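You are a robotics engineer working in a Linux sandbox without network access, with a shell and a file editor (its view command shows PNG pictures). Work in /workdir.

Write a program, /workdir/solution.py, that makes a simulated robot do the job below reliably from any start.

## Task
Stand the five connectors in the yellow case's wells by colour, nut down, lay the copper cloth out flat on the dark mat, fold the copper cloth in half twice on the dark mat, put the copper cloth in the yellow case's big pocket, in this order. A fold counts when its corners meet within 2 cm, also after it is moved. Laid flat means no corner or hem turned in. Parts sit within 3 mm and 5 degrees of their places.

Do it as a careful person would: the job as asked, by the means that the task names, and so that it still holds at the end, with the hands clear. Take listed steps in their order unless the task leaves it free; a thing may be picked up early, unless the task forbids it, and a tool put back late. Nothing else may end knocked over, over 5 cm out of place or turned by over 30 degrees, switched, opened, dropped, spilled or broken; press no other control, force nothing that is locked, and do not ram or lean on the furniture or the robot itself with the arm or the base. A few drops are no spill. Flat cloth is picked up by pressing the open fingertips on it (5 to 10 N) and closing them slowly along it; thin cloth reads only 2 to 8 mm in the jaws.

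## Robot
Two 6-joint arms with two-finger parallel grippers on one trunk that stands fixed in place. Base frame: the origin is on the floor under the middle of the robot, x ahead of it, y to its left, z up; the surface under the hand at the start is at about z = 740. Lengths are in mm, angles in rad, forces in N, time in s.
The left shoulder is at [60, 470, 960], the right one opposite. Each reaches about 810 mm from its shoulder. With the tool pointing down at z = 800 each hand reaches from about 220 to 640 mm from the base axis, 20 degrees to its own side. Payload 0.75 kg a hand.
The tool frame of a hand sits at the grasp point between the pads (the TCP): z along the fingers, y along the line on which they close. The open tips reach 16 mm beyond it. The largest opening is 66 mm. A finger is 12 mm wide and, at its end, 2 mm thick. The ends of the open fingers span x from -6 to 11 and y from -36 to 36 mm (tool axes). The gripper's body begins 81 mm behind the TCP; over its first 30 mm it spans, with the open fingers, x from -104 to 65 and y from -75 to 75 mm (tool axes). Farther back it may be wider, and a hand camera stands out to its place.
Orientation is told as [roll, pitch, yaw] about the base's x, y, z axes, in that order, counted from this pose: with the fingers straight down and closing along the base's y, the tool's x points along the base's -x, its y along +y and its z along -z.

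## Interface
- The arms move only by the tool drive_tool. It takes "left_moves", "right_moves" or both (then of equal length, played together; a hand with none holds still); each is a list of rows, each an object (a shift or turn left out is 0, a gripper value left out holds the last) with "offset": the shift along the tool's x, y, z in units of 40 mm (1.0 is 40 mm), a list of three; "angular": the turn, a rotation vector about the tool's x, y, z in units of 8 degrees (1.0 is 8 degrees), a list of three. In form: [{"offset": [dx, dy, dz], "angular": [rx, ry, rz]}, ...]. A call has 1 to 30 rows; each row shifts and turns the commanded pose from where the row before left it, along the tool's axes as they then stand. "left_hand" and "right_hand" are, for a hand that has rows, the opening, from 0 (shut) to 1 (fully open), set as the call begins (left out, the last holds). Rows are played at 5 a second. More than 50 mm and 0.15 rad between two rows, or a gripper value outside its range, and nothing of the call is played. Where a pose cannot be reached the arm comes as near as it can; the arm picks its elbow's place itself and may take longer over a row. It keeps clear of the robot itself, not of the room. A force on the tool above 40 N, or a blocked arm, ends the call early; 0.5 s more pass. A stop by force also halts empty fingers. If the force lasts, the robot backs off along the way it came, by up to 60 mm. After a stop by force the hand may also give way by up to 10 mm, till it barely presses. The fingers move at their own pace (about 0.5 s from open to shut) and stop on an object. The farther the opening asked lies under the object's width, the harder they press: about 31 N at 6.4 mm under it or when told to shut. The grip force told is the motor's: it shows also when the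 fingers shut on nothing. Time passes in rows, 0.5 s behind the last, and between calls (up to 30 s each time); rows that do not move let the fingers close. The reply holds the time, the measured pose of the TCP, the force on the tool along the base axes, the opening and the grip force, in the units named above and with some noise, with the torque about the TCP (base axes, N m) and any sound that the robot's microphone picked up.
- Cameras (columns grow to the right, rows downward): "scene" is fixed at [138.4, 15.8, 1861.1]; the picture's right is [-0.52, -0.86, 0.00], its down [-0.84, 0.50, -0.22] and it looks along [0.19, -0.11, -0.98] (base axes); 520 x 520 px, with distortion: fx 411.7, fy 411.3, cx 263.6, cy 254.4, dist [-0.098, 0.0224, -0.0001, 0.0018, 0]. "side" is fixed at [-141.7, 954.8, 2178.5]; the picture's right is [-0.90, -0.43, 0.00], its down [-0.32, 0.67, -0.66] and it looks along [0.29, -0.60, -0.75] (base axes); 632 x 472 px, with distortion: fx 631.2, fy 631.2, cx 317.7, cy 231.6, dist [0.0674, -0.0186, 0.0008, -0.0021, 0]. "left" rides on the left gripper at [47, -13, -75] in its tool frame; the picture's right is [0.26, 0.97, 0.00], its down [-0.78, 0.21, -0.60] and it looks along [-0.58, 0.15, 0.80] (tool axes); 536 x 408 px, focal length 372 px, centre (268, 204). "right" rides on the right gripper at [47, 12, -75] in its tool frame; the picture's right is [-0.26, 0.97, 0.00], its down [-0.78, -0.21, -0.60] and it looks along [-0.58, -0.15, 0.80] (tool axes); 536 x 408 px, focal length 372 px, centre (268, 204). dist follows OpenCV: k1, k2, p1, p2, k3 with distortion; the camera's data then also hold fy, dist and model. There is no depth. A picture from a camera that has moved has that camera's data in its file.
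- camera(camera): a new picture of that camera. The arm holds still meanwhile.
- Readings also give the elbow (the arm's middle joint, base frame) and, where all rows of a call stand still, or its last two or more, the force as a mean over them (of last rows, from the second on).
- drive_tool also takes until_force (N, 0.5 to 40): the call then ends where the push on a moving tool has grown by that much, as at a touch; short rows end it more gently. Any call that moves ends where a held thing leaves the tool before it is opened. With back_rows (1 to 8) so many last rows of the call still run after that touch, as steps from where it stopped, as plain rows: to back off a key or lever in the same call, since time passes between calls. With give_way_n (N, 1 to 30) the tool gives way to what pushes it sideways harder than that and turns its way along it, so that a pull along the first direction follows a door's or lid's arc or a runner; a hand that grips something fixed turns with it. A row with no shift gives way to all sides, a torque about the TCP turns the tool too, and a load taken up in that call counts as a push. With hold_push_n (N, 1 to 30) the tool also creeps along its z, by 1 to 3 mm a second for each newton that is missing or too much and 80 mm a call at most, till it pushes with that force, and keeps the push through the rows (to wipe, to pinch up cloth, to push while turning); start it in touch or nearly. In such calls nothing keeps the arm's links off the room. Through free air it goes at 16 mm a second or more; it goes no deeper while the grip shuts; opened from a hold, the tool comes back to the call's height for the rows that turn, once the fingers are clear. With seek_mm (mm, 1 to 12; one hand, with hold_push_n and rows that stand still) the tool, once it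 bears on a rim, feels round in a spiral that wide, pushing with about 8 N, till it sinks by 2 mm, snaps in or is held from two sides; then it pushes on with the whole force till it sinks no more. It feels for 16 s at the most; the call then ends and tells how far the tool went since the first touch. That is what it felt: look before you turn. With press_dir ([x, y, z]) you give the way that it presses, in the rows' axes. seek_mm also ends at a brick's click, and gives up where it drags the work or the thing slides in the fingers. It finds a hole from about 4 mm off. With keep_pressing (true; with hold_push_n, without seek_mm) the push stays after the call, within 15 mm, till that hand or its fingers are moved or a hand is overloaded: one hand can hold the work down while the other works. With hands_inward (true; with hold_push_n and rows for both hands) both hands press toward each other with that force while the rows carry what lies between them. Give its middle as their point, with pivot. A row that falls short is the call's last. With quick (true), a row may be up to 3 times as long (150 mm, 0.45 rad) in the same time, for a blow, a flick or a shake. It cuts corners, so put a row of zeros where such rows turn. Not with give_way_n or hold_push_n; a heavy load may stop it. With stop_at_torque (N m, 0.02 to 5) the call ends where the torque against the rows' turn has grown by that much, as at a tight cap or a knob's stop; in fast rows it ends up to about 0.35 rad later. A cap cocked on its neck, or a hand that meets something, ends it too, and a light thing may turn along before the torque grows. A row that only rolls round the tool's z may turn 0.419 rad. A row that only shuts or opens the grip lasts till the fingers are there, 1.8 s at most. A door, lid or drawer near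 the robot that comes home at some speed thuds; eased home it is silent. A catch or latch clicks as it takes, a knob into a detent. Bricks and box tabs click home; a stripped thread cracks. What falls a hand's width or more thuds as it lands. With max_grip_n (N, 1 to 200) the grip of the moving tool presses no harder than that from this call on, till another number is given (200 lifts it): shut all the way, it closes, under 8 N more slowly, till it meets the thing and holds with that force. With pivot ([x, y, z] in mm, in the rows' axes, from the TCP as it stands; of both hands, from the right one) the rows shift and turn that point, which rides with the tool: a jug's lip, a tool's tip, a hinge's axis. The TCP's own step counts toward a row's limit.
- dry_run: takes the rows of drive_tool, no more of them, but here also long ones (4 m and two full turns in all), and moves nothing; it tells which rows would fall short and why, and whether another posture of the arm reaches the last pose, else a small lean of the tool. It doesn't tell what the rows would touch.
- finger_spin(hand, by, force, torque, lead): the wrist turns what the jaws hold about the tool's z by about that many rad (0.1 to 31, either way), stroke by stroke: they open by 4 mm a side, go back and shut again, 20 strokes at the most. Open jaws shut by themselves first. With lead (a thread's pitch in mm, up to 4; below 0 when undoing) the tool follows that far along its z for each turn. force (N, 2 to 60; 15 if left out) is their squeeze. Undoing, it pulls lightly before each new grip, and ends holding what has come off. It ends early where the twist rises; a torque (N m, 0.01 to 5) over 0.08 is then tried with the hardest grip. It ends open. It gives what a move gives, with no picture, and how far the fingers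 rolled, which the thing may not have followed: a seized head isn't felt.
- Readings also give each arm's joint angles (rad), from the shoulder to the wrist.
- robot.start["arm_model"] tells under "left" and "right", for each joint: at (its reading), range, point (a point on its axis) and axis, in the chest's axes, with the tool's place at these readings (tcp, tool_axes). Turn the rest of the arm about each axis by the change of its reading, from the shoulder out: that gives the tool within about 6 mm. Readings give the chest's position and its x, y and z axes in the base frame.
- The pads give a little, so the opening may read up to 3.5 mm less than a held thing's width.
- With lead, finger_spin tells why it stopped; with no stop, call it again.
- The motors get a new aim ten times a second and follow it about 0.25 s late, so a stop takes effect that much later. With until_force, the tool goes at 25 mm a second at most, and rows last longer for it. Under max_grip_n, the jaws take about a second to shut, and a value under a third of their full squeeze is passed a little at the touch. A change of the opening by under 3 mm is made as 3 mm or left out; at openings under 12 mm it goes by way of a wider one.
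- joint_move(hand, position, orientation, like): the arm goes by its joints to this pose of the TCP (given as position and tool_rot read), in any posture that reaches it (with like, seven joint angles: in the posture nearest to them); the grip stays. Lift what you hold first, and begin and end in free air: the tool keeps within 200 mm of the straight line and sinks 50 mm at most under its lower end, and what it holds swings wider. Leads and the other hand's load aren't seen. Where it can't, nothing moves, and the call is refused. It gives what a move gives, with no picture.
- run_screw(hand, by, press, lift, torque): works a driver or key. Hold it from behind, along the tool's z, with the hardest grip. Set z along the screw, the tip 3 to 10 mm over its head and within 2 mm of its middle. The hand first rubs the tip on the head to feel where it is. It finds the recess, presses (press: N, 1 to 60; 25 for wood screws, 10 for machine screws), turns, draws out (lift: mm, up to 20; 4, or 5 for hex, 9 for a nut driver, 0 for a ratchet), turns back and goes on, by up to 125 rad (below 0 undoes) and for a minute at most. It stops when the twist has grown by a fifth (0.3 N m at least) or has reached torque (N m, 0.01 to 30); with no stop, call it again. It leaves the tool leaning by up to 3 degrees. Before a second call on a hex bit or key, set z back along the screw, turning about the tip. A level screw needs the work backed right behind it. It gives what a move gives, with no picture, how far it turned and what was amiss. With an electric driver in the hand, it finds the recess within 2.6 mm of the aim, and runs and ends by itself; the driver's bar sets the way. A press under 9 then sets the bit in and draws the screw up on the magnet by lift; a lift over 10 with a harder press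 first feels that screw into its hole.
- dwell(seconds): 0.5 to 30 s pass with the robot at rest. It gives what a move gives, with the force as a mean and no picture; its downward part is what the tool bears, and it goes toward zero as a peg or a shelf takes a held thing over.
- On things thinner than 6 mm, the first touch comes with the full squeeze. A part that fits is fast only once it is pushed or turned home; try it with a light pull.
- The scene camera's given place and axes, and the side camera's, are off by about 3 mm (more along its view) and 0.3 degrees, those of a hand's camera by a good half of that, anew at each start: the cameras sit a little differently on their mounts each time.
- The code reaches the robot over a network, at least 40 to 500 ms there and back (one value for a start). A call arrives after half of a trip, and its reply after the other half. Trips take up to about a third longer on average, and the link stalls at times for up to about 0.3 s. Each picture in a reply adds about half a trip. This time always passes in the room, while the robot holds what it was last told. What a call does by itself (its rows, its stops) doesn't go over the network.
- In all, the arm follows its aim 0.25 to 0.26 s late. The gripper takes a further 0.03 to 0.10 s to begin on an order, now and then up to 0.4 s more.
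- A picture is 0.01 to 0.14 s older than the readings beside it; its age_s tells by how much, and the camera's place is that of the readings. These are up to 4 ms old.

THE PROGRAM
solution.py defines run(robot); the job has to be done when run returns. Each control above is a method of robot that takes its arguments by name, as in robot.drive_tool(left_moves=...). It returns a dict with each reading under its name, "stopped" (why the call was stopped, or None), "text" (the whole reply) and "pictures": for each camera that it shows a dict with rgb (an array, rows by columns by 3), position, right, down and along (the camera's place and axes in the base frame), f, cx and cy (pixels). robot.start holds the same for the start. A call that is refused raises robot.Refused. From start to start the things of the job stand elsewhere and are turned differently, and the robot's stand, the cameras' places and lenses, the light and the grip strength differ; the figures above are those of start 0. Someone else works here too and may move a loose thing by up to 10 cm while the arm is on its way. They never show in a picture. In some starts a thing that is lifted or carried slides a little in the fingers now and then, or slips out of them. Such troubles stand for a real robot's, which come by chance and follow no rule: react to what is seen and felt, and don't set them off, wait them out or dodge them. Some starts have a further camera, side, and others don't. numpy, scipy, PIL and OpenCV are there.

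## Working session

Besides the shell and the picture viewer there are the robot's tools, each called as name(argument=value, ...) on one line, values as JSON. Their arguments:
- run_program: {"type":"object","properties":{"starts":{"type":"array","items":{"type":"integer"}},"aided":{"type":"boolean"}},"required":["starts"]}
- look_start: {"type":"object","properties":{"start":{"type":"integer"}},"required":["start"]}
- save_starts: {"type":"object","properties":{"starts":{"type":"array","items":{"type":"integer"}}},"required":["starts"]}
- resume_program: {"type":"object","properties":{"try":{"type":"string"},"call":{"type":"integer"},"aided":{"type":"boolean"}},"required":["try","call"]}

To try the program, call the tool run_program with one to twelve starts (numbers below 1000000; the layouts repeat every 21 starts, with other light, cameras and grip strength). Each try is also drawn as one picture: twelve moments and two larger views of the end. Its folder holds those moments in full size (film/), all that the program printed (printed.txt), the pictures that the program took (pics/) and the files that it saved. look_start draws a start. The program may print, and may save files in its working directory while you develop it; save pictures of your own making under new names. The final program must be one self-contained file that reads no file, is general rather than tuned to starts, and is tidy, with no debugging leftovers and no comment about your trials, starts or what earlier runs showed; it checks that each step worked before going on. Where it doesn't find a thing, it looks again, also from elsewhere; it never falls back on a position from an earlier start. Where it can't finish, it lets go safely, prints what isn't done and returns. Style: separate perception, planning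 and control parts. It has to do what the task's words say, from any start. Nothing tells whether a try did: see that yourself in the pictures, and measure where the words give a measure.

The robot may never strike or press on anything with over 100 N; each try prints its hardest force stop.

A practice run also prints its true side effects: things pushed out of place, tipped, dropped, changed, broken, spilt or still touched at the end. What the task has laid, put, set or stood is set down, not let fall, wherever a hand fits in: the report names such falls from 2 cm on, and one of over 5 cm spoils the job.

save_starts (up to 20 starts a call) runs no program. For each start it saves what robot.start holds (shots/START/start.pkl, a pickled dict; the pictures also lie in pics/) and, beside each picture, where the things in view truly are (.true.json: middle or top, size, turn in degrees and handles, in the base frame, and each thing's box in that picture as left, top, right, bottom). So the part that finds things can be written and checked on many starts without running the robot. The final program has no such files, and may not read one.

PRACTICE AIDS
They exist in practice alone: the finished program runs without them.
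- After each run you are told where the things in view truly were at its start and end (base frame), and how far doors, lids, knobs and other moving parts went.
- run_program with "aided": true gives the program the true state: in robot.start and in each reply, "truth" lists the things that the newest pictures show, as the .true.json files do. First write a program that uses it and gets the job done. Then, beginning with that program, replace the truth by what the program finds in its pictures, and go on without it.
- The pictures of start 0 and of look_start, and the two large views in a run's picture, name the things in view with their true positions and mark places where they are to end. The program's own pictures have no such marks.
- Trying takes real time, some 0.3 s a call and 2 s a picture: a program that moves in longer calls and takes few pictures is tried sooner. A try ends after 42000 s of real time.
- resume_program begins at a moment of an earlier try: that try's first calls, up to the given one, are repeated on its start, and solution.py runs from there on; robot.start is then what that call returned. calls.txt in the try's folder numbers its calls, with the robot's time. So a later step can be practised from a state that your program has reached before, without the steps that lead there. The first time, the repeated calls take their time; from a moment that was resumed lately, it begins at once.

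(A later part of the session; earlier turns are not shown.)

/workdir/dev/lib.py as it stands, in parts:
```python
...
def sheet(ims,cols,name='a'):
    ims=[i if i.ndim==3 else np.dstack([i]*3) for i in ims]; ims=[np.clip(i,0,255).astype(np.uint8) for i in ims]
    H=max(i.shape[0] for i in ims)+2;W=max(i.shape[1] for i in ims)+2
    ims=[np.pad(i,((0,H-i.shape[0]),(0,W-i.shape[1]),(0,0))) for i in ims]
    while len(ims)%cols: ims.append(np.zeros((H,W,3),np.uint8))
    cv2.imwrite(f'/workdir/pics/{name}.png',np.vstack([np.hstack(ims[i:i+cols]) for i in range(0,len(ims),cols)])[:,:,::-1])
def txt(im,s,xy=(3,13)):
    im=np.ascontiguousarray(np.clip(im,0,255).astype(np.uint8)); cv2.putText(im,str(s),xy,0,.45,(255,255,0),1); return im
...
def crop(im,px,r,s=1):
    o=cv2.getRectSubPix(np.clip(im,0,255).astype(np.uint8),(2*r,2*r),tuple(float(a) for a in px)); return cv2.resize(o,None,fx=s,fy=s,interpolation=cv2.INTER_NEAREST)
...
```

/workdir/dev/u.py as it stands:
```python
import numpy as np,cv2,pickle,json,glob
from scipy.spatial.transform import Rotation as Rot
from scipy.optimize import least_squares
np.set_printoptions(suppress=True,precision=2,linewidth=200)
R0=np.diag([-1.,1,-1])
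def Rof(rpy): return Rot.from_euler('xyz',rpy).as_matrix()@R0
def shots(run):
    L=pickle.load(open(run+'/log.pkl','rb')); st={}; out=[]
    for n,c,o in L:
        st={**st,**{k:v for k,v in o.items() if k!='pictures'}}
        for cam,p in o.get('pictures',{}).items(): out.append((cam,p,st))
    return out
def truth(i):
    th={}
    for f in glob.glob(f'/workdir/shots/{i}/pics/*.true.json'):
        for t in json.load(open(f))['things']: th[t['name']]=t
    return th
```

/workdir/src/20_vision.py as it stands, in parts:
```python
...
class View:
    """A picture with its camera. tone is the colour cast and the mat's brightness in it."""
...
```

```bash
cd /workdir/dev; cat c7.py; cat c8.py; cat e46.py; cat harness.py; cat build.py; cat lib.py
```

```text
def I(a): return str(np.rint(a).astype(int).tolist()).replace(' ','')
def F1(a): return str(np.round(np.asarray(a,float),1).tolist()).replace(' ','')
def _fmt(a):
    if isinstance(a,Tip): return 'Tip(%s,%d,f%.0f)'%(I(a.xy),heading(a.outward)/DEG,a.flaw)
    if isinstance(a,Connector): return a.name
    if isinstance(a,dict): return '{'+' '.join(k[0]+':'+_fmt(v) for k,v in a.items())+'}'
    if isinstance(a,(Shape,list)) or callable(a): return ''
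    if isinstance(a,np.ndarray): return I(a)
    return '%.2f'%a if isinstance(a,float) else str(a)
SUM=[]; LIMIT=[1e9]
class TimeUp(Exception): pass
def _wrap(cls,name,after=None,short=None,before=None):
    f=getattr(cls,name)
    def g(self,*a,**k):
        if short:
            if self.rig.readings['clock']>LIMIT[0]: raise TimeUp
            print('[%d] %s t=%d'%(NCALL[0],name.upper(),self.rig.readings['clock']),*[_fmt(x) for x in a]); SUM.append(short+(a[0].name[0] if a and isinstance(a[0],Connector) else ''))
        if before: before(self,*a,**k)
        try: r=f(self,*a,**k)
        except Setback as e:
            if short and not hasattr(e,'told'): print('   [%d] SETBACK'%NCALL[0],e); SUM.append('!'); e.told=1
            raise
        if after: after(self,r,*a,**k)
        return r
    g.__name__=name
    setattr(cls,name,g)
def corners_now(job):
    t=cloth_truth(job)
    return np.array(t['own_corners'],float) if t else None
def meet(c,strip):
    D=norm(c[:,None]-c[None]); return np.sort(D,1)[:,1].max() if strip else D.max()
def _shape(self,shape):
    t=cloth_truth(self.job); F=shape.frame()
    c=np.array(t['own_corners']) if t else np.zeros((4,3))
    print('[%d] SHAPE %.3f/%s'%(NCALL[0],shape.share,t and t['lies_open']),'true',I(c))
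    last=[s for s in ['x']+SUM if s[0] in 'DSLBFWGx'][-1].replace('Dt','Ft')
    if shape.share>.68 or last[0] in 'FW': print('      frame',I(F),I(side_lengths(F)),[_fmt(d) for d in shape.dents(8)])
    SUM.append('%d'%(100*t['lies_open']) if t else '?')
    if last[0] in 'FW' and t:
        m=meet(c,t['lies_open']>.4); print('      MEET %.0f'%m,'beyond %.0f'%beyond_pocket(shape,self.job.case) if last=='W' else ''); SUM.append('(%.0f)'%m)
def _touch(self,r,poses,gap,push):
    print('   [%d] touch %d'%(NCALL[0],gap),*['%s miss%s at%s yaw %.0f lean %.0f'%(h[0],I((self.rig.pose(h)-p)[:3]),I(self.tips(h)[:2]),p[3]/DEG,norm(p[4:])/DEG) for h,p in poses.items()])
def _shut(self,r,hands,push,*a,**k):
    c=''
    if True:
        for h in hands: self.rig.look(h); c=corners_now(self.job)
    print('   [%d] gaps'%NCALL[0],[self.rig.gap(h) for h in hands],'at',[I(self.tips(h)-(0,0,744))+I(self.rig.pose(h)[4:]/DEG) for h in hands],'' if c is None or len(c)==0 else I(c))
def _take(self,r,*a,**k): print('   took',_fmt(r))
def _loc(self,r,spots,poses): print('   located',*['%s%s rise %.0f'%(h[0],I(r[h].xy-spots[h].xy),r[h].rise) for h in r])
def _hems(self,r,hems,*a,**k): c=corners_now(self.job); print('   [%d] hems'%NCALL[0],*[h[0]+I(r[h].xy-hems[h].xy) for h in r],'' if c is None else I(c))
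def _prerel(self,poses,*a,**k):
    if isinstance(self,Folding):
        self.rig.look('left' if 'left' in poses else 'scene'); c=corners_now(self.job); print('   [%d] low'%NCALL[0],[I(self.tips(h)-(0,0,744)) for h in poses],'' if c is None else I(c))
_slide=Rig.slide
def slide(self,hand,start,finish,push):
    a=self.pose(hand)-start; _slide(self,hand,start,finish,push); print('   [%d] slid'%NCALL[0],hand[0],I(finish[:2]),'miss',I(a[:3]),I((self.pose(hand)-finish)[:3]))
Rig.slide=slide
_wrap(Handling,'locate',_loc); _wrap(Folding,'find_hems',_hems); _wrap(Handling,'release',before=_prerel)
_wrap(Handling,'shape',_shape); _wrap(Handling,'touch_down',_touch); _wrap(Handling,'shut',_shut); _wrap(Handling,'take',_take)
for n,s in (('open_out','O'),('lay_again','A'),('draw_out','D'),('lay_triangle','S'),('lay_by_edge','L'),('smooth','B'),('fetch','G')): _wrap(Spreading,n,short=s)
for n,s in (('halve','F1'),('quarter','F2'),('square_up','FQ'),('stow','W')): _wrap(Folding,n,short=s)

def true_conn(job,c):
    for t in job.rig.readings.get('truth') or []:
        if t['name'].startswith(c.name): return t
def _round(self,r): print('   [%d] loose'%NCALL[0],{k:(I(w[:3,3]),'up' if w[2,2]>.9 else int(heading(-w[:2,2])/DEG),round(float(s),2)) for k,(w,s) in self.loose.items()},'seated',sorted(self.seated))
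def _picked(self,r,c,gap,plan): p=self.rig.pose('right'); print('   [%d] picked'%NCALL[0],I(p[:3]),I(p[3:]/DEG),'gap',self.rig.gap('right'),'held',F1(self.held[:3,3]))
def _aim(self,r,c): print('   [%d] aim held'%NCALL[0],F1(self.held[:3,3]),I(self.held[:2,2]/DEG),'case',F1(self.job.case[:2]),'depth %.0f'%self.depth())
def _line(self,r,c,yaw): print('   [%d] mouth'%NCALL[0],F1((self.rig.pose('right')-r)[:3]),'yaw',int(yaw/DEG))
def _press(self,r): print('   [%d] pressed depth %.1f'%(NCALL[0],self.depth())); SUM.extend(['p']*(not r))
def _carried(self,r,c,goal): print('   [%d] carried, low %.0f'%(NCALL[0],self.lowest(c,self.rig.pose('right'))))
def _seat(self,r,c): t=true_conn(self.job,c); print('   truth',t and (t['centre'],t.get('foot_top_z')),'well',I(self.well(c)))
_wrap(Seating,'look_round',_round); _wrap(Seating,'pick_up',_picked); _wrap(Seating,'aim',_aim); _wrap(Seating,'line_up',_line); _wrap(Seating,'press_home',_press); _wrap(Seating,'carry',_carried)
_wrap(Seating,'seat',_seat,short='s'); _wrap(Seating,'stand_up',short='u'); _wrap(Seating,'set_down',short='d')
_lies=lies_at
def lies_at(view,hem,z):
    r=_lies(view,hem,z); c=corners_now(JOB[0]); print('   [%d] lifted'%NCALL[0],I(moved(view.tool,TIP*UP)-(0,0,744)),'TOP ONLY' if r else 'lower held','' if c is None else I(c)); SUM.extend(['t']*int(r)); return r
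_carry=Handling.carry
def carry(self,stations,**k):
    _carry(self,stations,**k)
    if isinstance(self,Folding) and k.get('rest')==3:
        self.rig.look('scene'); c=corners_now(self.job); print('   [%d] hanging'%NCALL[0],[I(self.tips(h)-(0,0,744)) for h in stations[0]],'' if c is None else I(c))
Handling.carry=carry

_carry2=Handling.carry
def carry(self,stations,**k):
    if isinstance(self,Folding) and SUM[-1] in('FQ','W') and len(stations)>3:
        n=3 if SUM[-1]=='FQ' else len(stations)-2
        _carry2(self,stations[:n],**k); self.rig.look('scene'); c=corners_now(self.job); print('   [%d] towing'%NCALL[0],I(self.tips('right')-(0,0,744)),'' if c is None else I(c)); _carry2(self,stations[n:],**k)
    else: _carry2(self,stations,**k)
ORDER=[[0,1,2,3]]
def _order(self,shape):
    c=corners_now(self.job)
    if c is None: return
    m=c.mean(0); ORDER[0]=[int(np.argmax((c[:,:2]-m[:2])@d)) for d in ((-1,-1),(1,-1),(1,1),(-1,1))]; print('   order',ORDER[0])
_wrap(Folding,'halve',before=_order)
def REL(job):
    c=corners_now(job)
    if c is None: return ''
    c=c[ORDER[0]]; return ' '.join(I(c[k]-c[0]) for k in (1,2,3))+' bottom '+I(c[0])+' 3d %.0f'%meet(c,0)
def _stack(self,r,shape):
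    print('   [%d] STACK %.1f'%(NCALL[0],r),'offset',I(self.stack.offset),'top',I(self.stack.top),REL(self.job)); SUM.append('e%.0f'%r)
_wrap(Folding,'look_at_stack',_stack)
_wrap(Folding,'draw_top',short='Dt')
_bl=bluntness
def bluntness(view,corner,z):
    r=_bl(view,corner,z); c=corners_now(JOB[0]); t=''
    if c is not None:
        k=norm(c[:,:2]-corner.xy).argmin(); d=np.sort(norm(c-c[k]))[1:3]; t='short %.0f z %.0f sides %s'%((corner.xy-c[k,:2])@corner.outward,c[k,2]-743,I(d))
    print('   [%d] BLUNT %.1f'%(NCALL[0],r),I(corner.xy),t); return r
def _fold(self,r,fold,run,tilt): print('   [%d] FOLDGRIP'%NCALL[0],'run %d tilt %.2f'%(run,tilt),'held' if r else 'MISSED',I(fold.xy),REL(self.job)); SUM.append('g%.0f'%self.rig.gap('right') if r else 'm')
_wrap(Folding,'take_fold',_fold)

_strip=Folding.look_at_strip
def look_at_strip(self,shape):
    r=_strip(self,shape); c=corners_now(self.job); SUM.append('e%.0f'%r)
    if c is None: return r
    c=c[ORDER[0]]; print('   [%d] STRIP %.1f'%(NCALL[0],r),'L',I(c[3]-c[2]),'R',I(c[0]-c[1]))
    return meet(c,1) if BY_TRUTH[0] else r
BY_TRUTH=[False]
Folding.look_at_strip=look_at_strip
def _stroked(self,r,hand,way_in,finish):
    self.rig.look(hand); c=corners_now(self.job)
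    if c is None: return
    out=unit(finish[:2]-way_in[-1][:2]); k=norm(c[:,:2]-finish[:2]).argmin()
    print('   [%d] STROKED'%NCALL[0],hand[0],len(way_in),'short %.0f z %.0f diag %.0f other %.0f'%((finish[:2]-c[k,:2])@out-10,c[k,2]-743,norm(c[k]-c[k-2]),norm(c[k-1]-c[k-3])))
_wrap(Spreading,'stroke',_stroked)
def experiment(job):
    LIMIT[0]=640; BY_TRUTH[0]=True
    try:
        job.survey(); print('mat',job.mat,'case',job.case)
        SUM.append('END%d'%Packing(job).run())
    except TimeUp: SUM.append('TIME')
    finally: builtins.print(*SUM,'t%d'%job.rig.readings['clock'])


# ---- development harness
import pickle, base64, zlib, traceback
np.set_printoptions(suppress=True, precision=2, linewidth=200)
import builtins, io
OUT = []
def print(*a):
    f = io.StringIO(); builtins.print(*a, file=f); OUT.append(f.getvalue())
VIEWS = []; NCALL = [0]; CHECK = {}
_call, _look = Rig.call, Rig.look
def call(self, control, **a):
    r = _call(self, control, **a); NCALL[0] += 1
    if r.get("stopped"): print("  [%d] stopped:" % NCALL[0], r["stopped"])
    odd = [l for l in r.get("text", "").split("\n") if l != "taken" and not any(l.startswith(k) for k in ("clock", "left_", "right_", "chest", "left joints allow", "right joints allow"))]
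    if odd: print("  [%d] text:" % NCALL[0], odd)
    snapshot(); return r
def look(self, camera):
    v = _look(self, camera)
    VIEWS.append(dict(call=NCALL[0], camera=camera, frame=v.frame, tool=v.tool, joints=v.joints, tone=v.tone, gap=getattr(v, 'gap', None), truth=self.readings.get("truth"),
                      poses={h: self.pose(h) for h in HANDS}, gaps={h: self.gap(h) for h in HANDS}))
    return v
Rig.call, Rig.look = call, look
JOB = [None]; FROM = [None]
def snapshot():
    j = JOB[0]
    if j is None: return
    r = j.rig
    CHECK[NCALL[0]] = pickle.dumps(dict(job={k: v for k, v in j.__dict__.items() if isinstance(v, (np.ndarray, int, float, str, bool, tuple, type(None)))},
        rig={k: v for k, v in r.__dict__.items() if k not in ("robot", "arms", "aims")}, errors={h: r.arms[h].errors for h in HANDS}))
def cloth_truth(j):
    for t in j.rig.readings.get("truth") or []:
        if t["name"] == "copper cloth": return t
def tell(j, tag=""):
    t = cloth_truth(j)
    print("[%d] %s" % (NCALL[0], tag), "t=%.0f" % j.rig.readings["clock"], "gaps", j.rig.gap("left"), j.rig.gap("right"),
          t and (np.array(t["own_corners"]).astype(int).tolist(), t["lies_open"], t["top_z"]))
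class _Start:
    def __init__(s, r): s.start = r
def run(robot):
    if STATES:
        sts = [(k, pickle.loads(zlib.decompress(base64.b64decode(v)))) for k, v in STATES.items()]
        key, st = min(sts, key=lambda s: abs(s[1]["rig"]["readings"]["clock"] - robot.start["clock"]) + 50 * np.abs(np.subtract(s[1]["rig"]["readings"]["left_joint angles"], robot.start["left_joint angles"])).sum())
        STATE_CALL = key[1]; FROM[0] = key; print("resumed", key, st["rig"]["readings"]["clock"], robot.start["clock"])
        job = Job(_Start(st["rig"]["readings"])); job.rig.robot = robot; job.rig.fixed_cameras = ['scene']
        job.__dict__.update(st["job"]); job.rig.__dict__.update(st["rig"]); NCALL[0] = STATE_CALL
        for h in HANDS: job.rig.arms[h].errors = st["errors"][h]
    else:
        job = Job(robot)
    JOB[0] = job
    try:
        experiment(job)
    except Exception:
        builtins.print('EXCEPTION')
        print("".join(l for l in traceback.format_exc().splitlines(True) if "^^" not in l and "~~" not in l)[-600:])
    finally:
        pickle.dump(dict(views=VIEWS, check=CHECK), open("log.pkl", "wb"))
        open("log.txt", "w").write("".join(OUT))
import sys,glob,pickle,base64,zlib
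# build.py a.py,b.py [run call]...
src=''.join(open(f).read() for f in sorted(glob.glob('/workdir/src/*.py')))
if len(sys.argv)>1:
    st={}
    for run,c in zip(sys.argv[2::2],sys.argv[3::2]):
        st[run,int(c)]=base64.b64encode(zlib.compress(pickle.load(open(f'/workdir/runs/{run}/log.pkl','rb'))['check'][int(c)])).decode()
    src+=open('/workdir/dev/harness.py').read()+f'\nSTATES={st!r}\n'+''.join(open(f).read() for f in sys.argv[1].split(','))
compile(src,'solution.py','exec')
open('/workdir/solution.py','w').write(src)
import glob,json,pickle,time,sys,os
exec(''.join(open(f).read() for f in sorted(glob.glob('/workdir/src/*.py'))))
from u import truth
np.set_printoptions(suppress=True,precision=2,linewidth=200)
def views(run,only=None):
    run='/workdir/runs/'+run; V=pickle.load(open(run+'/log.pkl','rb'))['views']
    fs=[f for f in sorted(glob.glob(run+'/pics/*.png'),key=lambda f:int(os.path.basename(f).split('_')[0])) if not os.path.basename(f).startswith('000')][-len(V):]
    out=[]
    for f,d in zip(fs,V):
        assert d['camera'] in f,(f,d['camera'])
        if only and not only(d): continue
        p=json.load(open(f[:-4]+'.json')); p['rgb']=cv2.imread(f)[:,:,::-1]; v=View(p,d['tone']); v.frame=d['frame']; v.tool=d['tool']; v.joints=d['joints']; v.gap=d['gap']; v.info=d; v.file=f; v.call=d['call']; v.camera=d['camera']; out.append(v)
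    return out
def state(run,call):
    return pickle.loads(pickle.load(open('/workdir/runs/'+run+'/log.pkl','rb'))['check'][call])
def sheet(ims,cols,name='a'):
    ims=[i if i.ndim==3 else np.dstack([i]*3) for i in ims]; ims=[np.clip(i,0,255).astype(np.uint8) for i in ims]
    H=max(i.shape[0] for i in ims)+2;W=max(i.shape[1] for i in ims)+2
    ims=[np.pad(i,((0,H-i.shape[0]),(0,W-i.shape[1]),(0,0))) for i in ims]
    while len(ims)%cols: ims.append(np.zeros((H,W,3),np.uint8))
    cv2.imwrite(f'/workdir/pics/{name}.png',np.vstack([np.hstack(ims[i:i+cols]) for i in range(0,len(ims),cols)])[:,:,::-1])
def txt(im,s,xy=(3,13)):
    im=np.ascontiguousarray(np.clip(im,0,255).astype(np.uint8)); cv2.putText(im,str(s),xy,0,.45,(255,255,0),1); return im
def ortho(v,plan,z=742):
    return v.sample(v.rgb,v.project(at_height(plan.xy,z)))
def up(im): return np.ascontiguousarray(np.swapaxes(im,0,1)[::-1,::-1])
PAL=np.array([(70,80,100),(150,110,60),(230,200,0),(255,0,0),(255,130,0),(0,60,255),(0,200,0),(255,160,170),(255,255,255),(0,0,0),(90,0,90)],np.uint8)
def crop(im,px,r,s=1):
    o=cv2.getRectSubPix(np.clip(im,0,255).astype(np.uint8),(2*r,2*r),tuple(float(a) for a in px)); return cv2.resize(o,None,fx=s,fy=s,interpolation=cv2.INTER_NEAREST)
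def overlay(v,o,r=75,s=3,centre=None):
    px=v.project(o.points); c=np.rint(px.mean(0) if centre is None else centre); im=crop(v.rgb*1.4,c-.5,r,s); ok=o.agreeing(v)
    for p,k in zip(px,ok): cv2.circle(im,tuple(np.rint((p-c+r+.5)*s-.5).astype(int)),1,(0,255,255) if k else (255,0,255),-1)
    return im
```

```bash
cd /workdir/dev; cat > t85.py <<'E'
from lib import *
import re
def events(run):
    d='/workdir/runs/'+run
    calls=[l.split() for l in open(d+'/calls.txt')]; calls=[(int(c[0]),float(c[1]),c[3]) for c in calls if c and c[0].isdigit()]
    pics={int(os.path.basename(f).split('_')[0]):f for f in glob.glob(d+'/pics/*.png')}
    ev=[]
    for l in open(d+'/printed.txt'):
        m=re.match(r'\s*(\d+) s: (.*)',l)
        if m: ev.append((int(m[1]),m[2]))
    return calls,pics,ev
def before(calls,pics,t,n,cams=('left','right')):
    ks=[k for k,tt,c in calls if tt<=t+.6 and c=='camera' and k in pics and pics[k].split('_')[-1][:-4] in cams]
    return [pics[k] for k in ks[-n:]]
def load(f):
    p=json.load(open(f[:-4]+'.json')); p['rgb']=cv2.imread(f)[:,:,::-1]; return View(p,None)
if __name__=='__main__':
    ims=[]
    for run in sys.argv[1:]:
        calls,pics,ev=events('065_start'+run)
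        for i,(t,s) in enumerate(ev):
            if s.startswith('corners cut'):
                vals=[float(x) for x in re.findall(r'[\d.]+',s)]
                fs=before(calls,pics,t,4); prev=ev[i-1][1][:6]
                for f,k in zip([fs[3],fs[1],fs[0],fs[2]],range(4)):
                    im=cv2.imread(f)[:,:,::-1].astype(float)
                    m=(im[...,0]>1.25*im[...,2])&(im[...,0]>1.15*im[...,1])&(im[...,0]>50); m[:,:170]=0; m[:,370:]=0; m[:40]=0
                    m=ndimage.binary_opening(m,np.ones((3,3))); lab,n=ndimage.label(m); m=lab==np.bincount(lab[lab>0]).argmax() if n else m
                    ys,xs=np.nonzero(m); j=ys.argmin() if len(ys) else 0
                    c=(xs[ys<ys[j]+3].mean(),ys[j]+45) if len(ys) else (268,150)
                    ims.append(txt(crop(im*1.3,c,75,1),f'{run} {prev} {"NR FR FL NL".split()[k]} {vals[k]:.0f}'))
    sheet(ims,8)
E
python3 t85.py 136 134
```

```text
(no output)
```

View /workdir/pics/a.png

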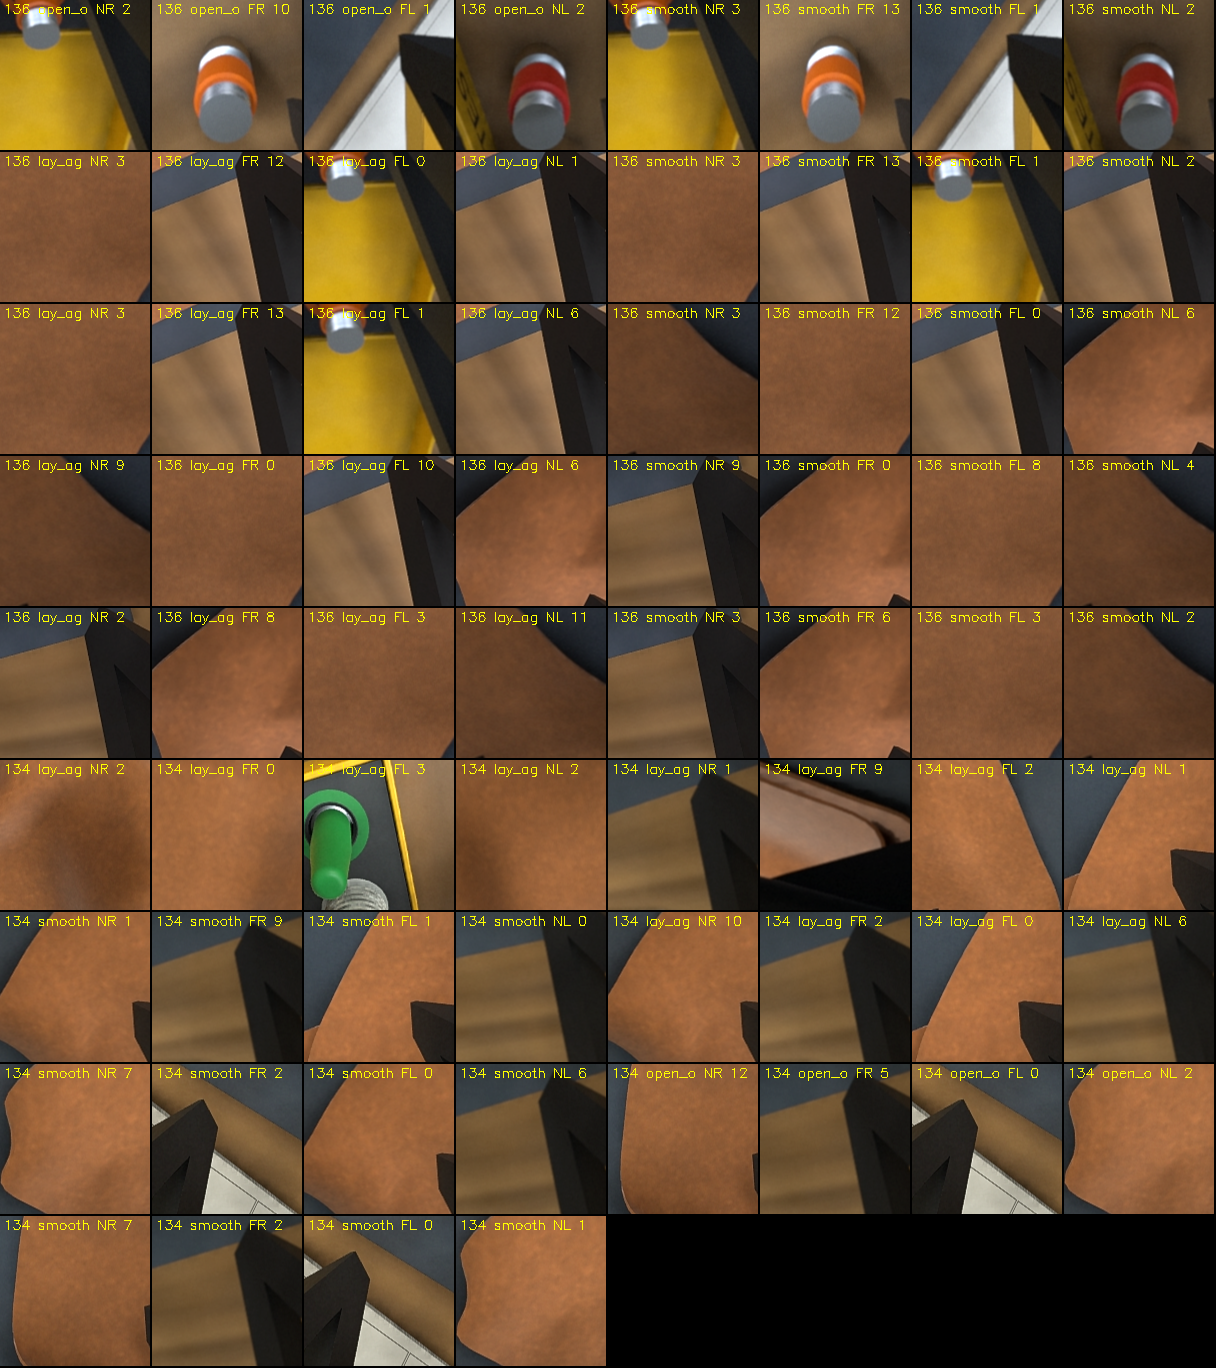

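```bash
cd /workdir/runs/065_start136; ls pics | grep png | sort -n | tail -12 | tr '\n' ' '; ls pics | grep -c png; grep -c camera calls.txt; grep camera calls.txt | tail -12; cat pics/$(ls pics | grep json | sort -n | tail -1); tail -3 calls.txt;  ls pics | grep png | sort -n | head -40 | tr '\n' ' '; grep camera calls.txt | head -40 | cut -d' ' -f1 | tr '\n' ' '
```

```text
656_left.png 658_right.png 676_scene.png 678_right.png 696_scene.png 698_left.png 711_scene.png 713_left.png 715_scene.png 717_right.png 737_scene.png 739_right.png 154
150
605 1198.0 s camera
607 1203.6 s camera
624 1244.0 s camera
626 1249.3 s camera
644 1284.4 s camera
646 1289.6 s camera
659 1313.7 s camera
661 1318.9 s camera
663 1324.4 s camera
665 1331.3 s camera
685 1369.1 s camera
687 1372.9 s camera
{"position": [328.1, -256.4, 948.8], "right": [0.8781, 0.4786, 0.0031], "down": [0.3837, -0.7077, 0.5933], "along": [0.2862, -0.5198, -0.8049], "f": 371.6, "cx": 268.0, "cy": 204.0, "age_s": 0.021}686 1372.5 s drive_tool
687 1372.9 s camera
688 1376.3 s drive_tool
000_left.png 000_right.png 000_scene.png 000_side.png 002_scene.png 003_scene.png 004_scene.png 007_left.png 009_left.png 012_left.png 014_left.png 017_left.png 019_left.png 023_left.png 027_right.png 030_right.png 032_right.png 035_right.png 037_right.png 040_right.png 042_right.png 045_right.png 048_right.png 052_right.png 055_right.png 058_right.png 061_right.png 075_right.png 081_right.png 096_right.png 098_right.png 102_right.png 112_right.png 119_right.png 133_right.png 135_right.png 138_right.png 151_right.png 163_right.png 165_right.png 2 3 4 6 8 10 12 14 16 19 22 24 26 28 30 32 34 36 38 41 43 45 48 59 65 77 79 82 91 97 109 111 114 125 136 138 141 152 164 166 
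```

```bash
cd /workdir/dev; python3 - <<'E'
s=open('t85.py').read()
s=s.replace("""    pics={int(os.path.basename(f).split('_')[0]):f for f in glob.glob(d+'/pics/*.png')}
""","""    fs=sorted([f for f in glob.glob(d+'/pics/*.png') if not os.path.basename(f).startswith('000')],key=lambda f:int(os.path.basename(f).split('_')[0]))
    ks=[c[0] for c in calls if c[2]=='camera']; pics=dict(zip(ks[-len(fs):],fs))
""").replace("tt<=t+.6","tt<=t+1.1")
open('t85.py','w').write(s)
E
python3 t85.py 136 134
```

```text
(no output)
```

View /workdir/pics/a.png

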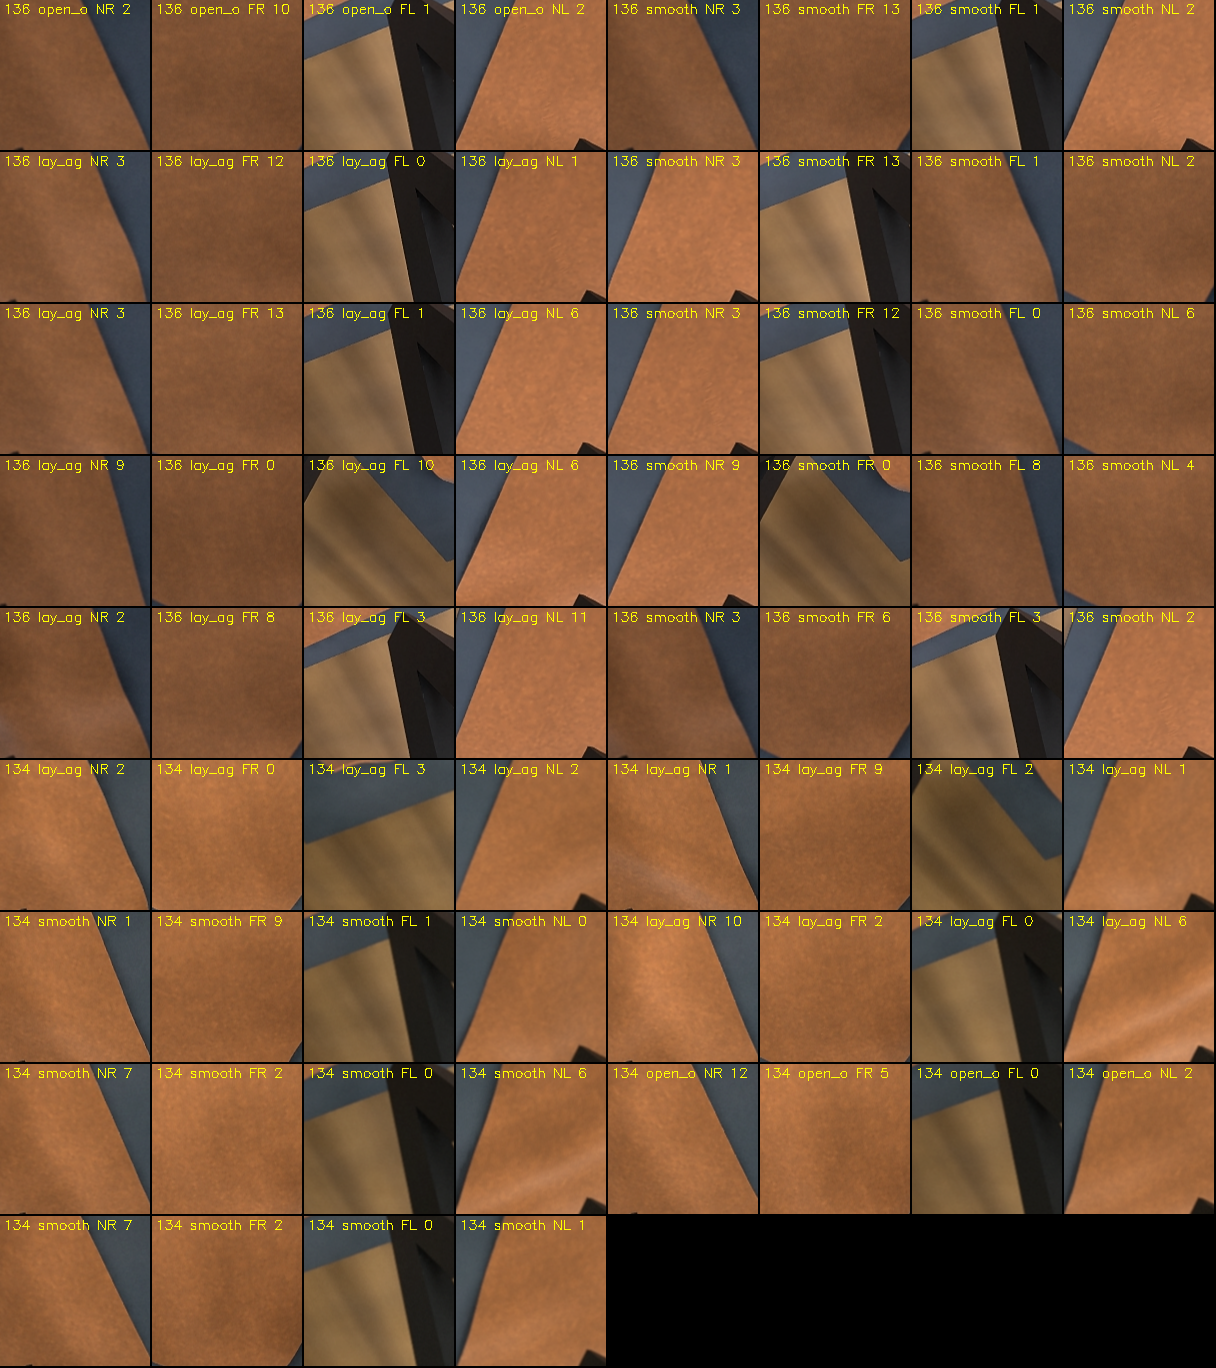

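```bash
cd /workdir/dev; cat > t86.py <<'E'
from t85 import *
calls,pics,ev=events('065_start136'); ims=[]
for t in (524,901):
    for f in before(calls,pics,t,4): ims.append(txt(cv2.resize(cv2.imread(f)[:,:,::-1]*1.2,None,fx=.6,fy=.6),os.path.basename(f)))
sheet(ims,4)
E
python3 t86.py
```

```text
(no output)
```

View /workdir/pics/a.png

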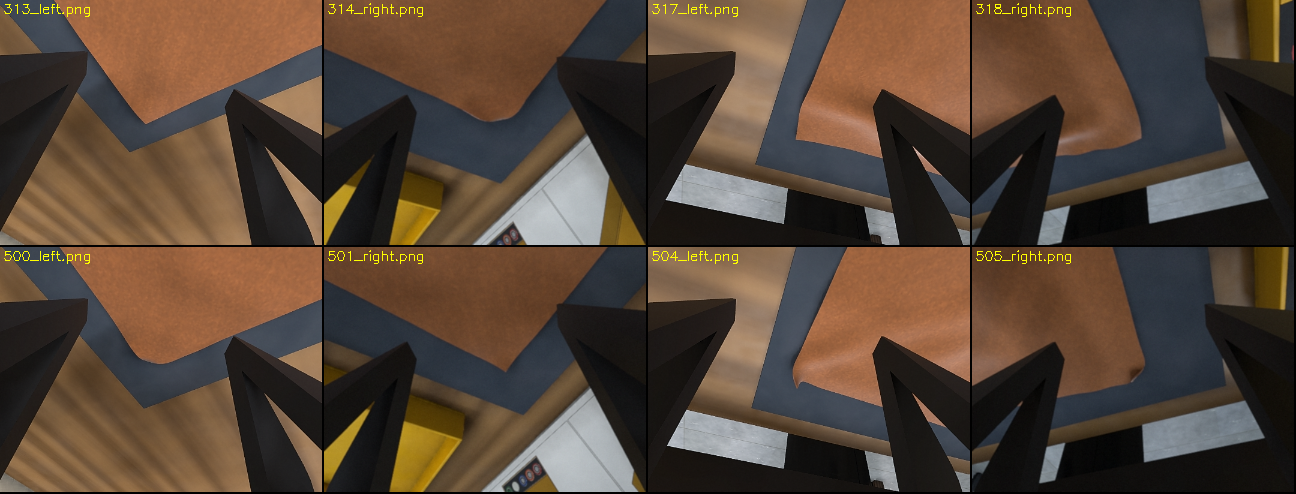

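```bash
cd /workdir/dev; cat > t87.py <<'E'
from t85 import *
ims=[]
for run in sys.argv[1:]:
    calls,pics,ev=events('065_start'+run)
    for i,(t,s) in enumerate(ev):
        if s.startswith('corners cut'):
            vals=[float(x) for x in re.findall(r'[\d.]+',s)]
            fs=before(calls,pics,t+1,4); prev=ev[i-1][1][:6]
            if len(set(f[-8:] for f in fs[::2]))>1 or 'left' not in fs[0]: fs=before(calls,pics,t+2,4)
            for f,k in zip([fs[3],fs[1],fs[0],fs[2]],range(4)):
                if vals[k]<4.5: continue
                im=cv2.imread(f)[:,:,::-1].astype(float)
                m=(im[...,0]>1.4*im[...,1])&(im[...,0]>50)
                m=ndimage.binary_opening(m,np.ones((3,3))); lab,n=ndimage.label(m); m=lab==np.bincount(lab[lab>0]).argmax() if n else m
                ys,xs=np.nonzero(m); sc=ys+xs*[.8,0,0,-.8][k]; j=sc>sc.max()-4
                c=(xs[j].mean()-[15,0,0,-15][k],ys[j].mean()-18)
                ims.append(txt(crop(im*1.5,c,50,1.5),f'{run} {prev[:4]} {"NR FR FL NL".split()[k]} {vals[k]:.0f}'))
sheet(ims,9)
E
python3 t87.py 132 134 135 136 137 138 139 140 141 142 143
```

```text
(no output)
```

View /workdir/pics/a.png

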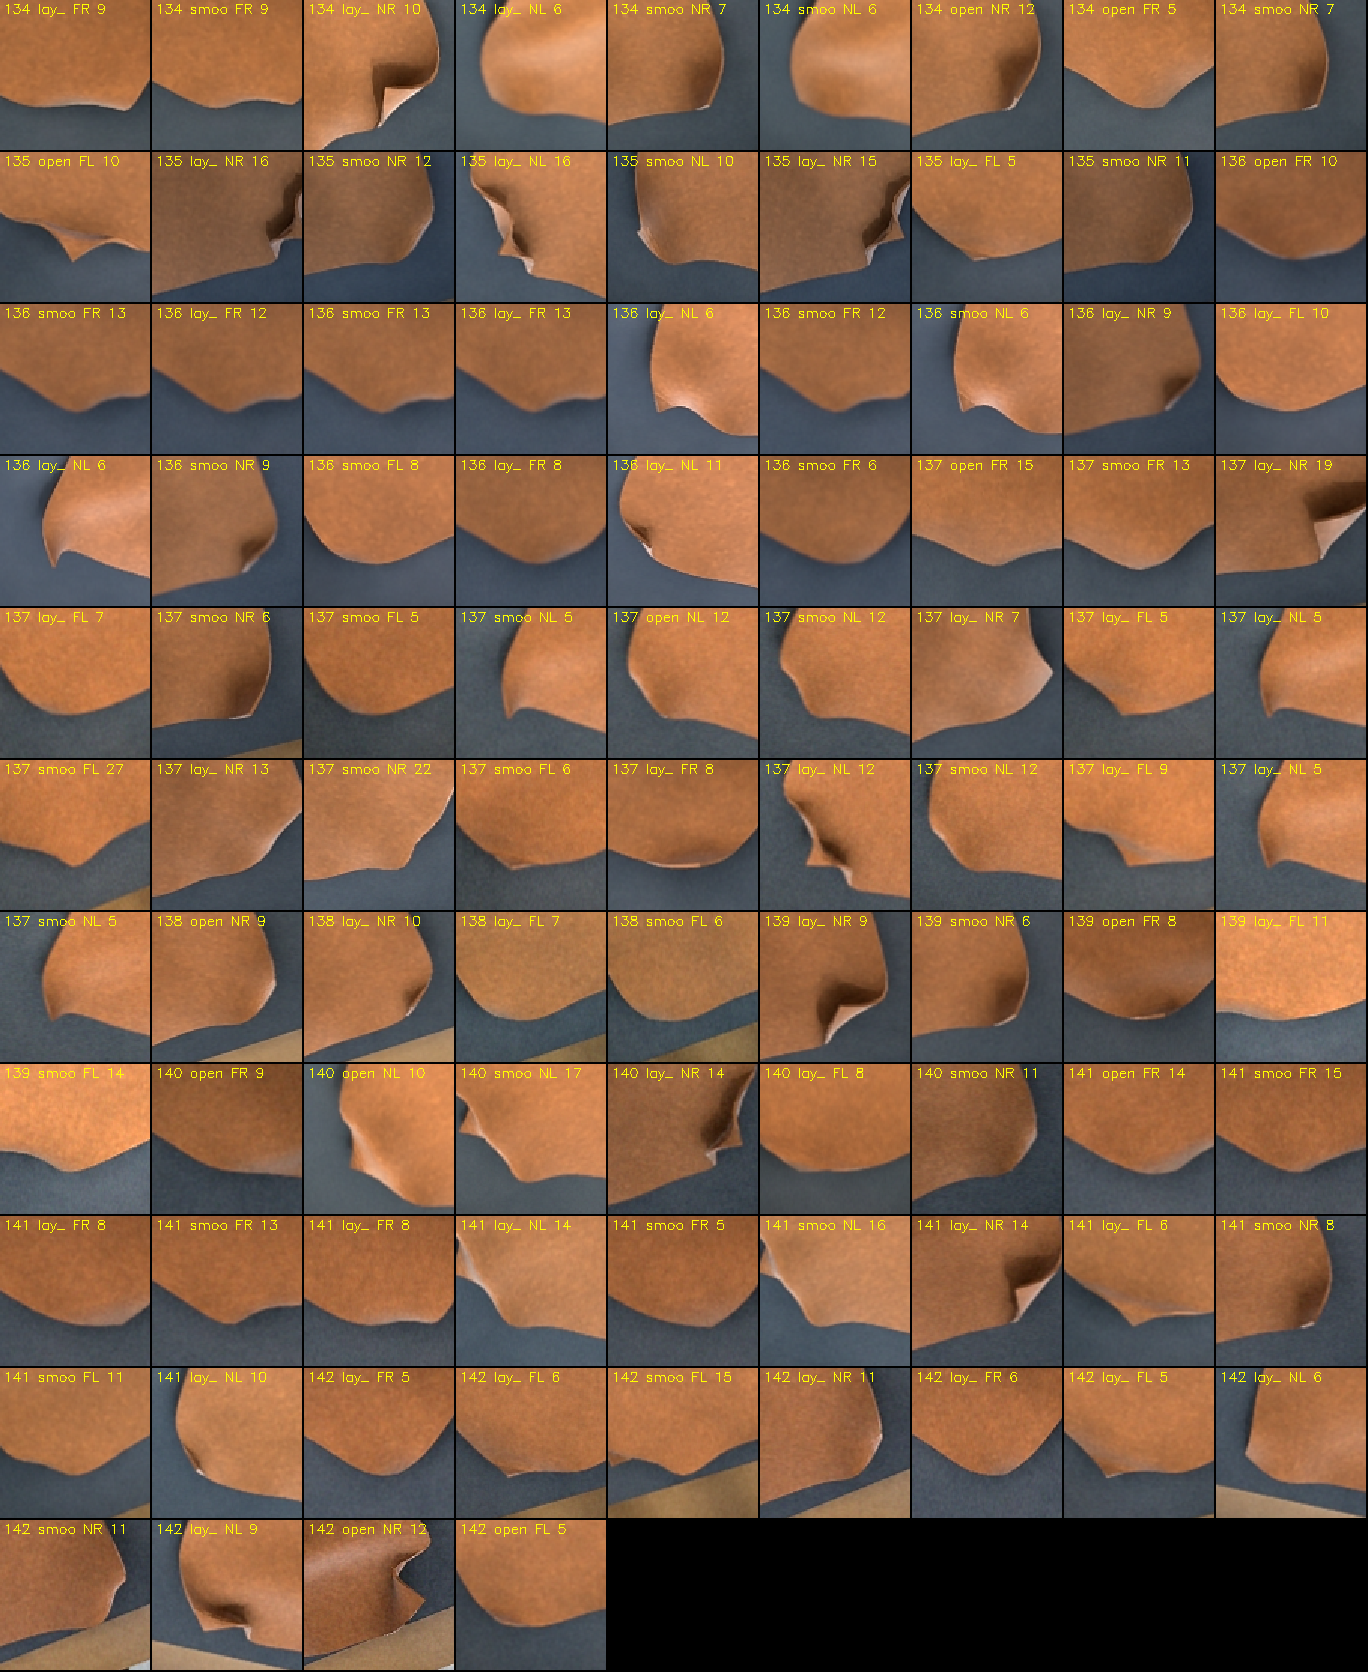

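```bash
cd /workdir/runs; ls -d 05[5-9]_* 06[0-4]_* | tr '\n' ' '; for d in 060_* 061_* 062_*; do echo "== $d"; grep -v 'text:' $d/log.txt | grep -E 'BLUNT|SMOOTH|LAY_AGAIN|OPEN_OUT|HALVE|STRIP' | awk '/BLUNT/{ if ($3>4.5) printf "  %s %s short %s z %s;", $3,$4,$6,$8; next} {printf "\n%s %s", $2, ($2=="STRIP"? $0:"")}' ; echo; done 2>/dev/null | cut -c1-220 | head -150
```

```text
055_start24 055_start25 055_start26 055_start27 055_start28 055_start29 055_start30 055_start31 055_start32 055_start33 055_start34 055_start35 056_start36 056_start37 056_start38 056_start39 056_start40 056_start41 056_start42 056_start43 056_start44 056_start45 056_start46 056_start47 057_start48 057_start49 057_start50 057_start51 057_start52 057_start53 057_start54 057_start55 057_start56 057_start57 057_start58 057_start59 058_start60 058_start61 058_start62 058_start63 058_start64 058_start65 058_start66 058_start67 058_start68 058_start69 058_start70 058_start71 059_start72 059_start73 059_start74 059_start75 059_start76 059_start77 059_start78 059_start79 059_start80 059_start81 059_start82 059_start83 060_start84 060_start85 060_start86 060_start87 060_start88 060_start89 060_start90 060_start91 060_start92 060_start93 060_start94 060_start95 061_start100 061_start101 061_start102 061_start103 061_start104 061_start105 061_start106 061_start107 061_start96 061_start97 061_start98 061_start99 062_start108 062_start109 062_start110 062_start111 062_start112 062_start113 062_start114 062_start115 062_start116 062_start117 062_start118 062_start119 063_start120 063_start121 063_start122 063_start123 063_start124 063_start125 063_start126 063_start127 063_start128 063_start129 063_start130 063_start131 064_start120 064_start121 064_start122 064_start123 064_start124 064_start125 064_start126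 064_start127 064_start128 064_start129 064_start130 064_start131 == 060_start84

OPEN_OUT 
HALVE 
OPEN_OUT 
OPEN_OUT 
OPEN_OUT 
== 060_start85

OPEN_OUT 
HALVE 
OPEN_OUT 
== 060_start86

OPEN_OUT 
SMOOTH 
HALVE 
OPEN_OUT 
== 060_start87

OPEN_OUT 
LAY_AGAIN 
HALVE 
== 060_start88

OPEN_OUT 
OPEN_OUT 
OPEN_OUT 
OPEN_OUT 
OPEN_OUT 
== 060_start89

OPEN_OUT 
LAY_AGAIN 
LAY_AGAIN 
HALVE 
== 060_start90

OPEN_OUT 
HALVE 
OPEN_OUT 
== 060_start91

OPEN_OUT 
OPEN_OUT 
LAY_AGAIN 
SMOOTH 
LAY_AGAIN 
SMOOTH 
== 060_start92

OPEN_OUT 
HALVE 
OPEN_OUT 
== 060_start93

OPEN_OUT 
HALVE 
OPEN_OUT 
OPEN_OUT 
== 060_start94

OPEN_OUT 
SMOOTH 
HALVE 
OPEN_OUT 
== 060_start95

OPEN_OUT 
HALVE 
== 061_start100

OPEN_OUT 
HALVE 
== 061_start101

OPEN_OUT 
HALVE 
== 061_start102

OPEN_OUT 
SMOOTH 
LAY_AGAIN 
LAY_AGAIN 
SMOOTH 
HALVE 
== 061_start103

OPEN_OUT 
LAY_AGAIN 
LAY_AGAIN 
HALVE 
== 061_start104

OPEN_OUT 
LAY_AGAIN 
HALVE 
== 061_start105

OPEN_OUT 
OPEN_OUT 
HALVE 
== 061_start106

OPEN_OUT 
OPEN_OUT 
SMOOTH 
HALVE 
== 061_start107

OPEN_OUT 
HALVE 
== 061_start96

OPEN_OUT 
HALVE 
== 061_start97

OPEN_OUT 
HALVE 
== 061_start98

OPEN_OUT 
LAY_AGAIN 
LAY_AGAIN 
HALVE 
== 061_start99

OPEN_OUT 
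HALVE 
== 062_start108

OPEN_OUT 
LAY_AGAIN   6.1 [612,103] short 10 z 0;  7.6 [290,105] short 13 z 18;  9.9 [289,-220] short 13 z 9;
SMOOTH   6.6 [612,104] short 10 z 0;  7.9 [290,105] short 14 z 18;
HALVE 
OPEN_OUT 
== 062_start109

OPEN_OUT 
LAY_AGAIN 
LAY_AGAIN   6.9 [609,-179] short 16 z 9;  9.5 [289,150] short 14 z 10;
SMOOTH   5.8 [608,-180] short 18 z 9;
HALVE 
== 062_start110

OPEN_OUT 
HALVE 
== 062_start111
```

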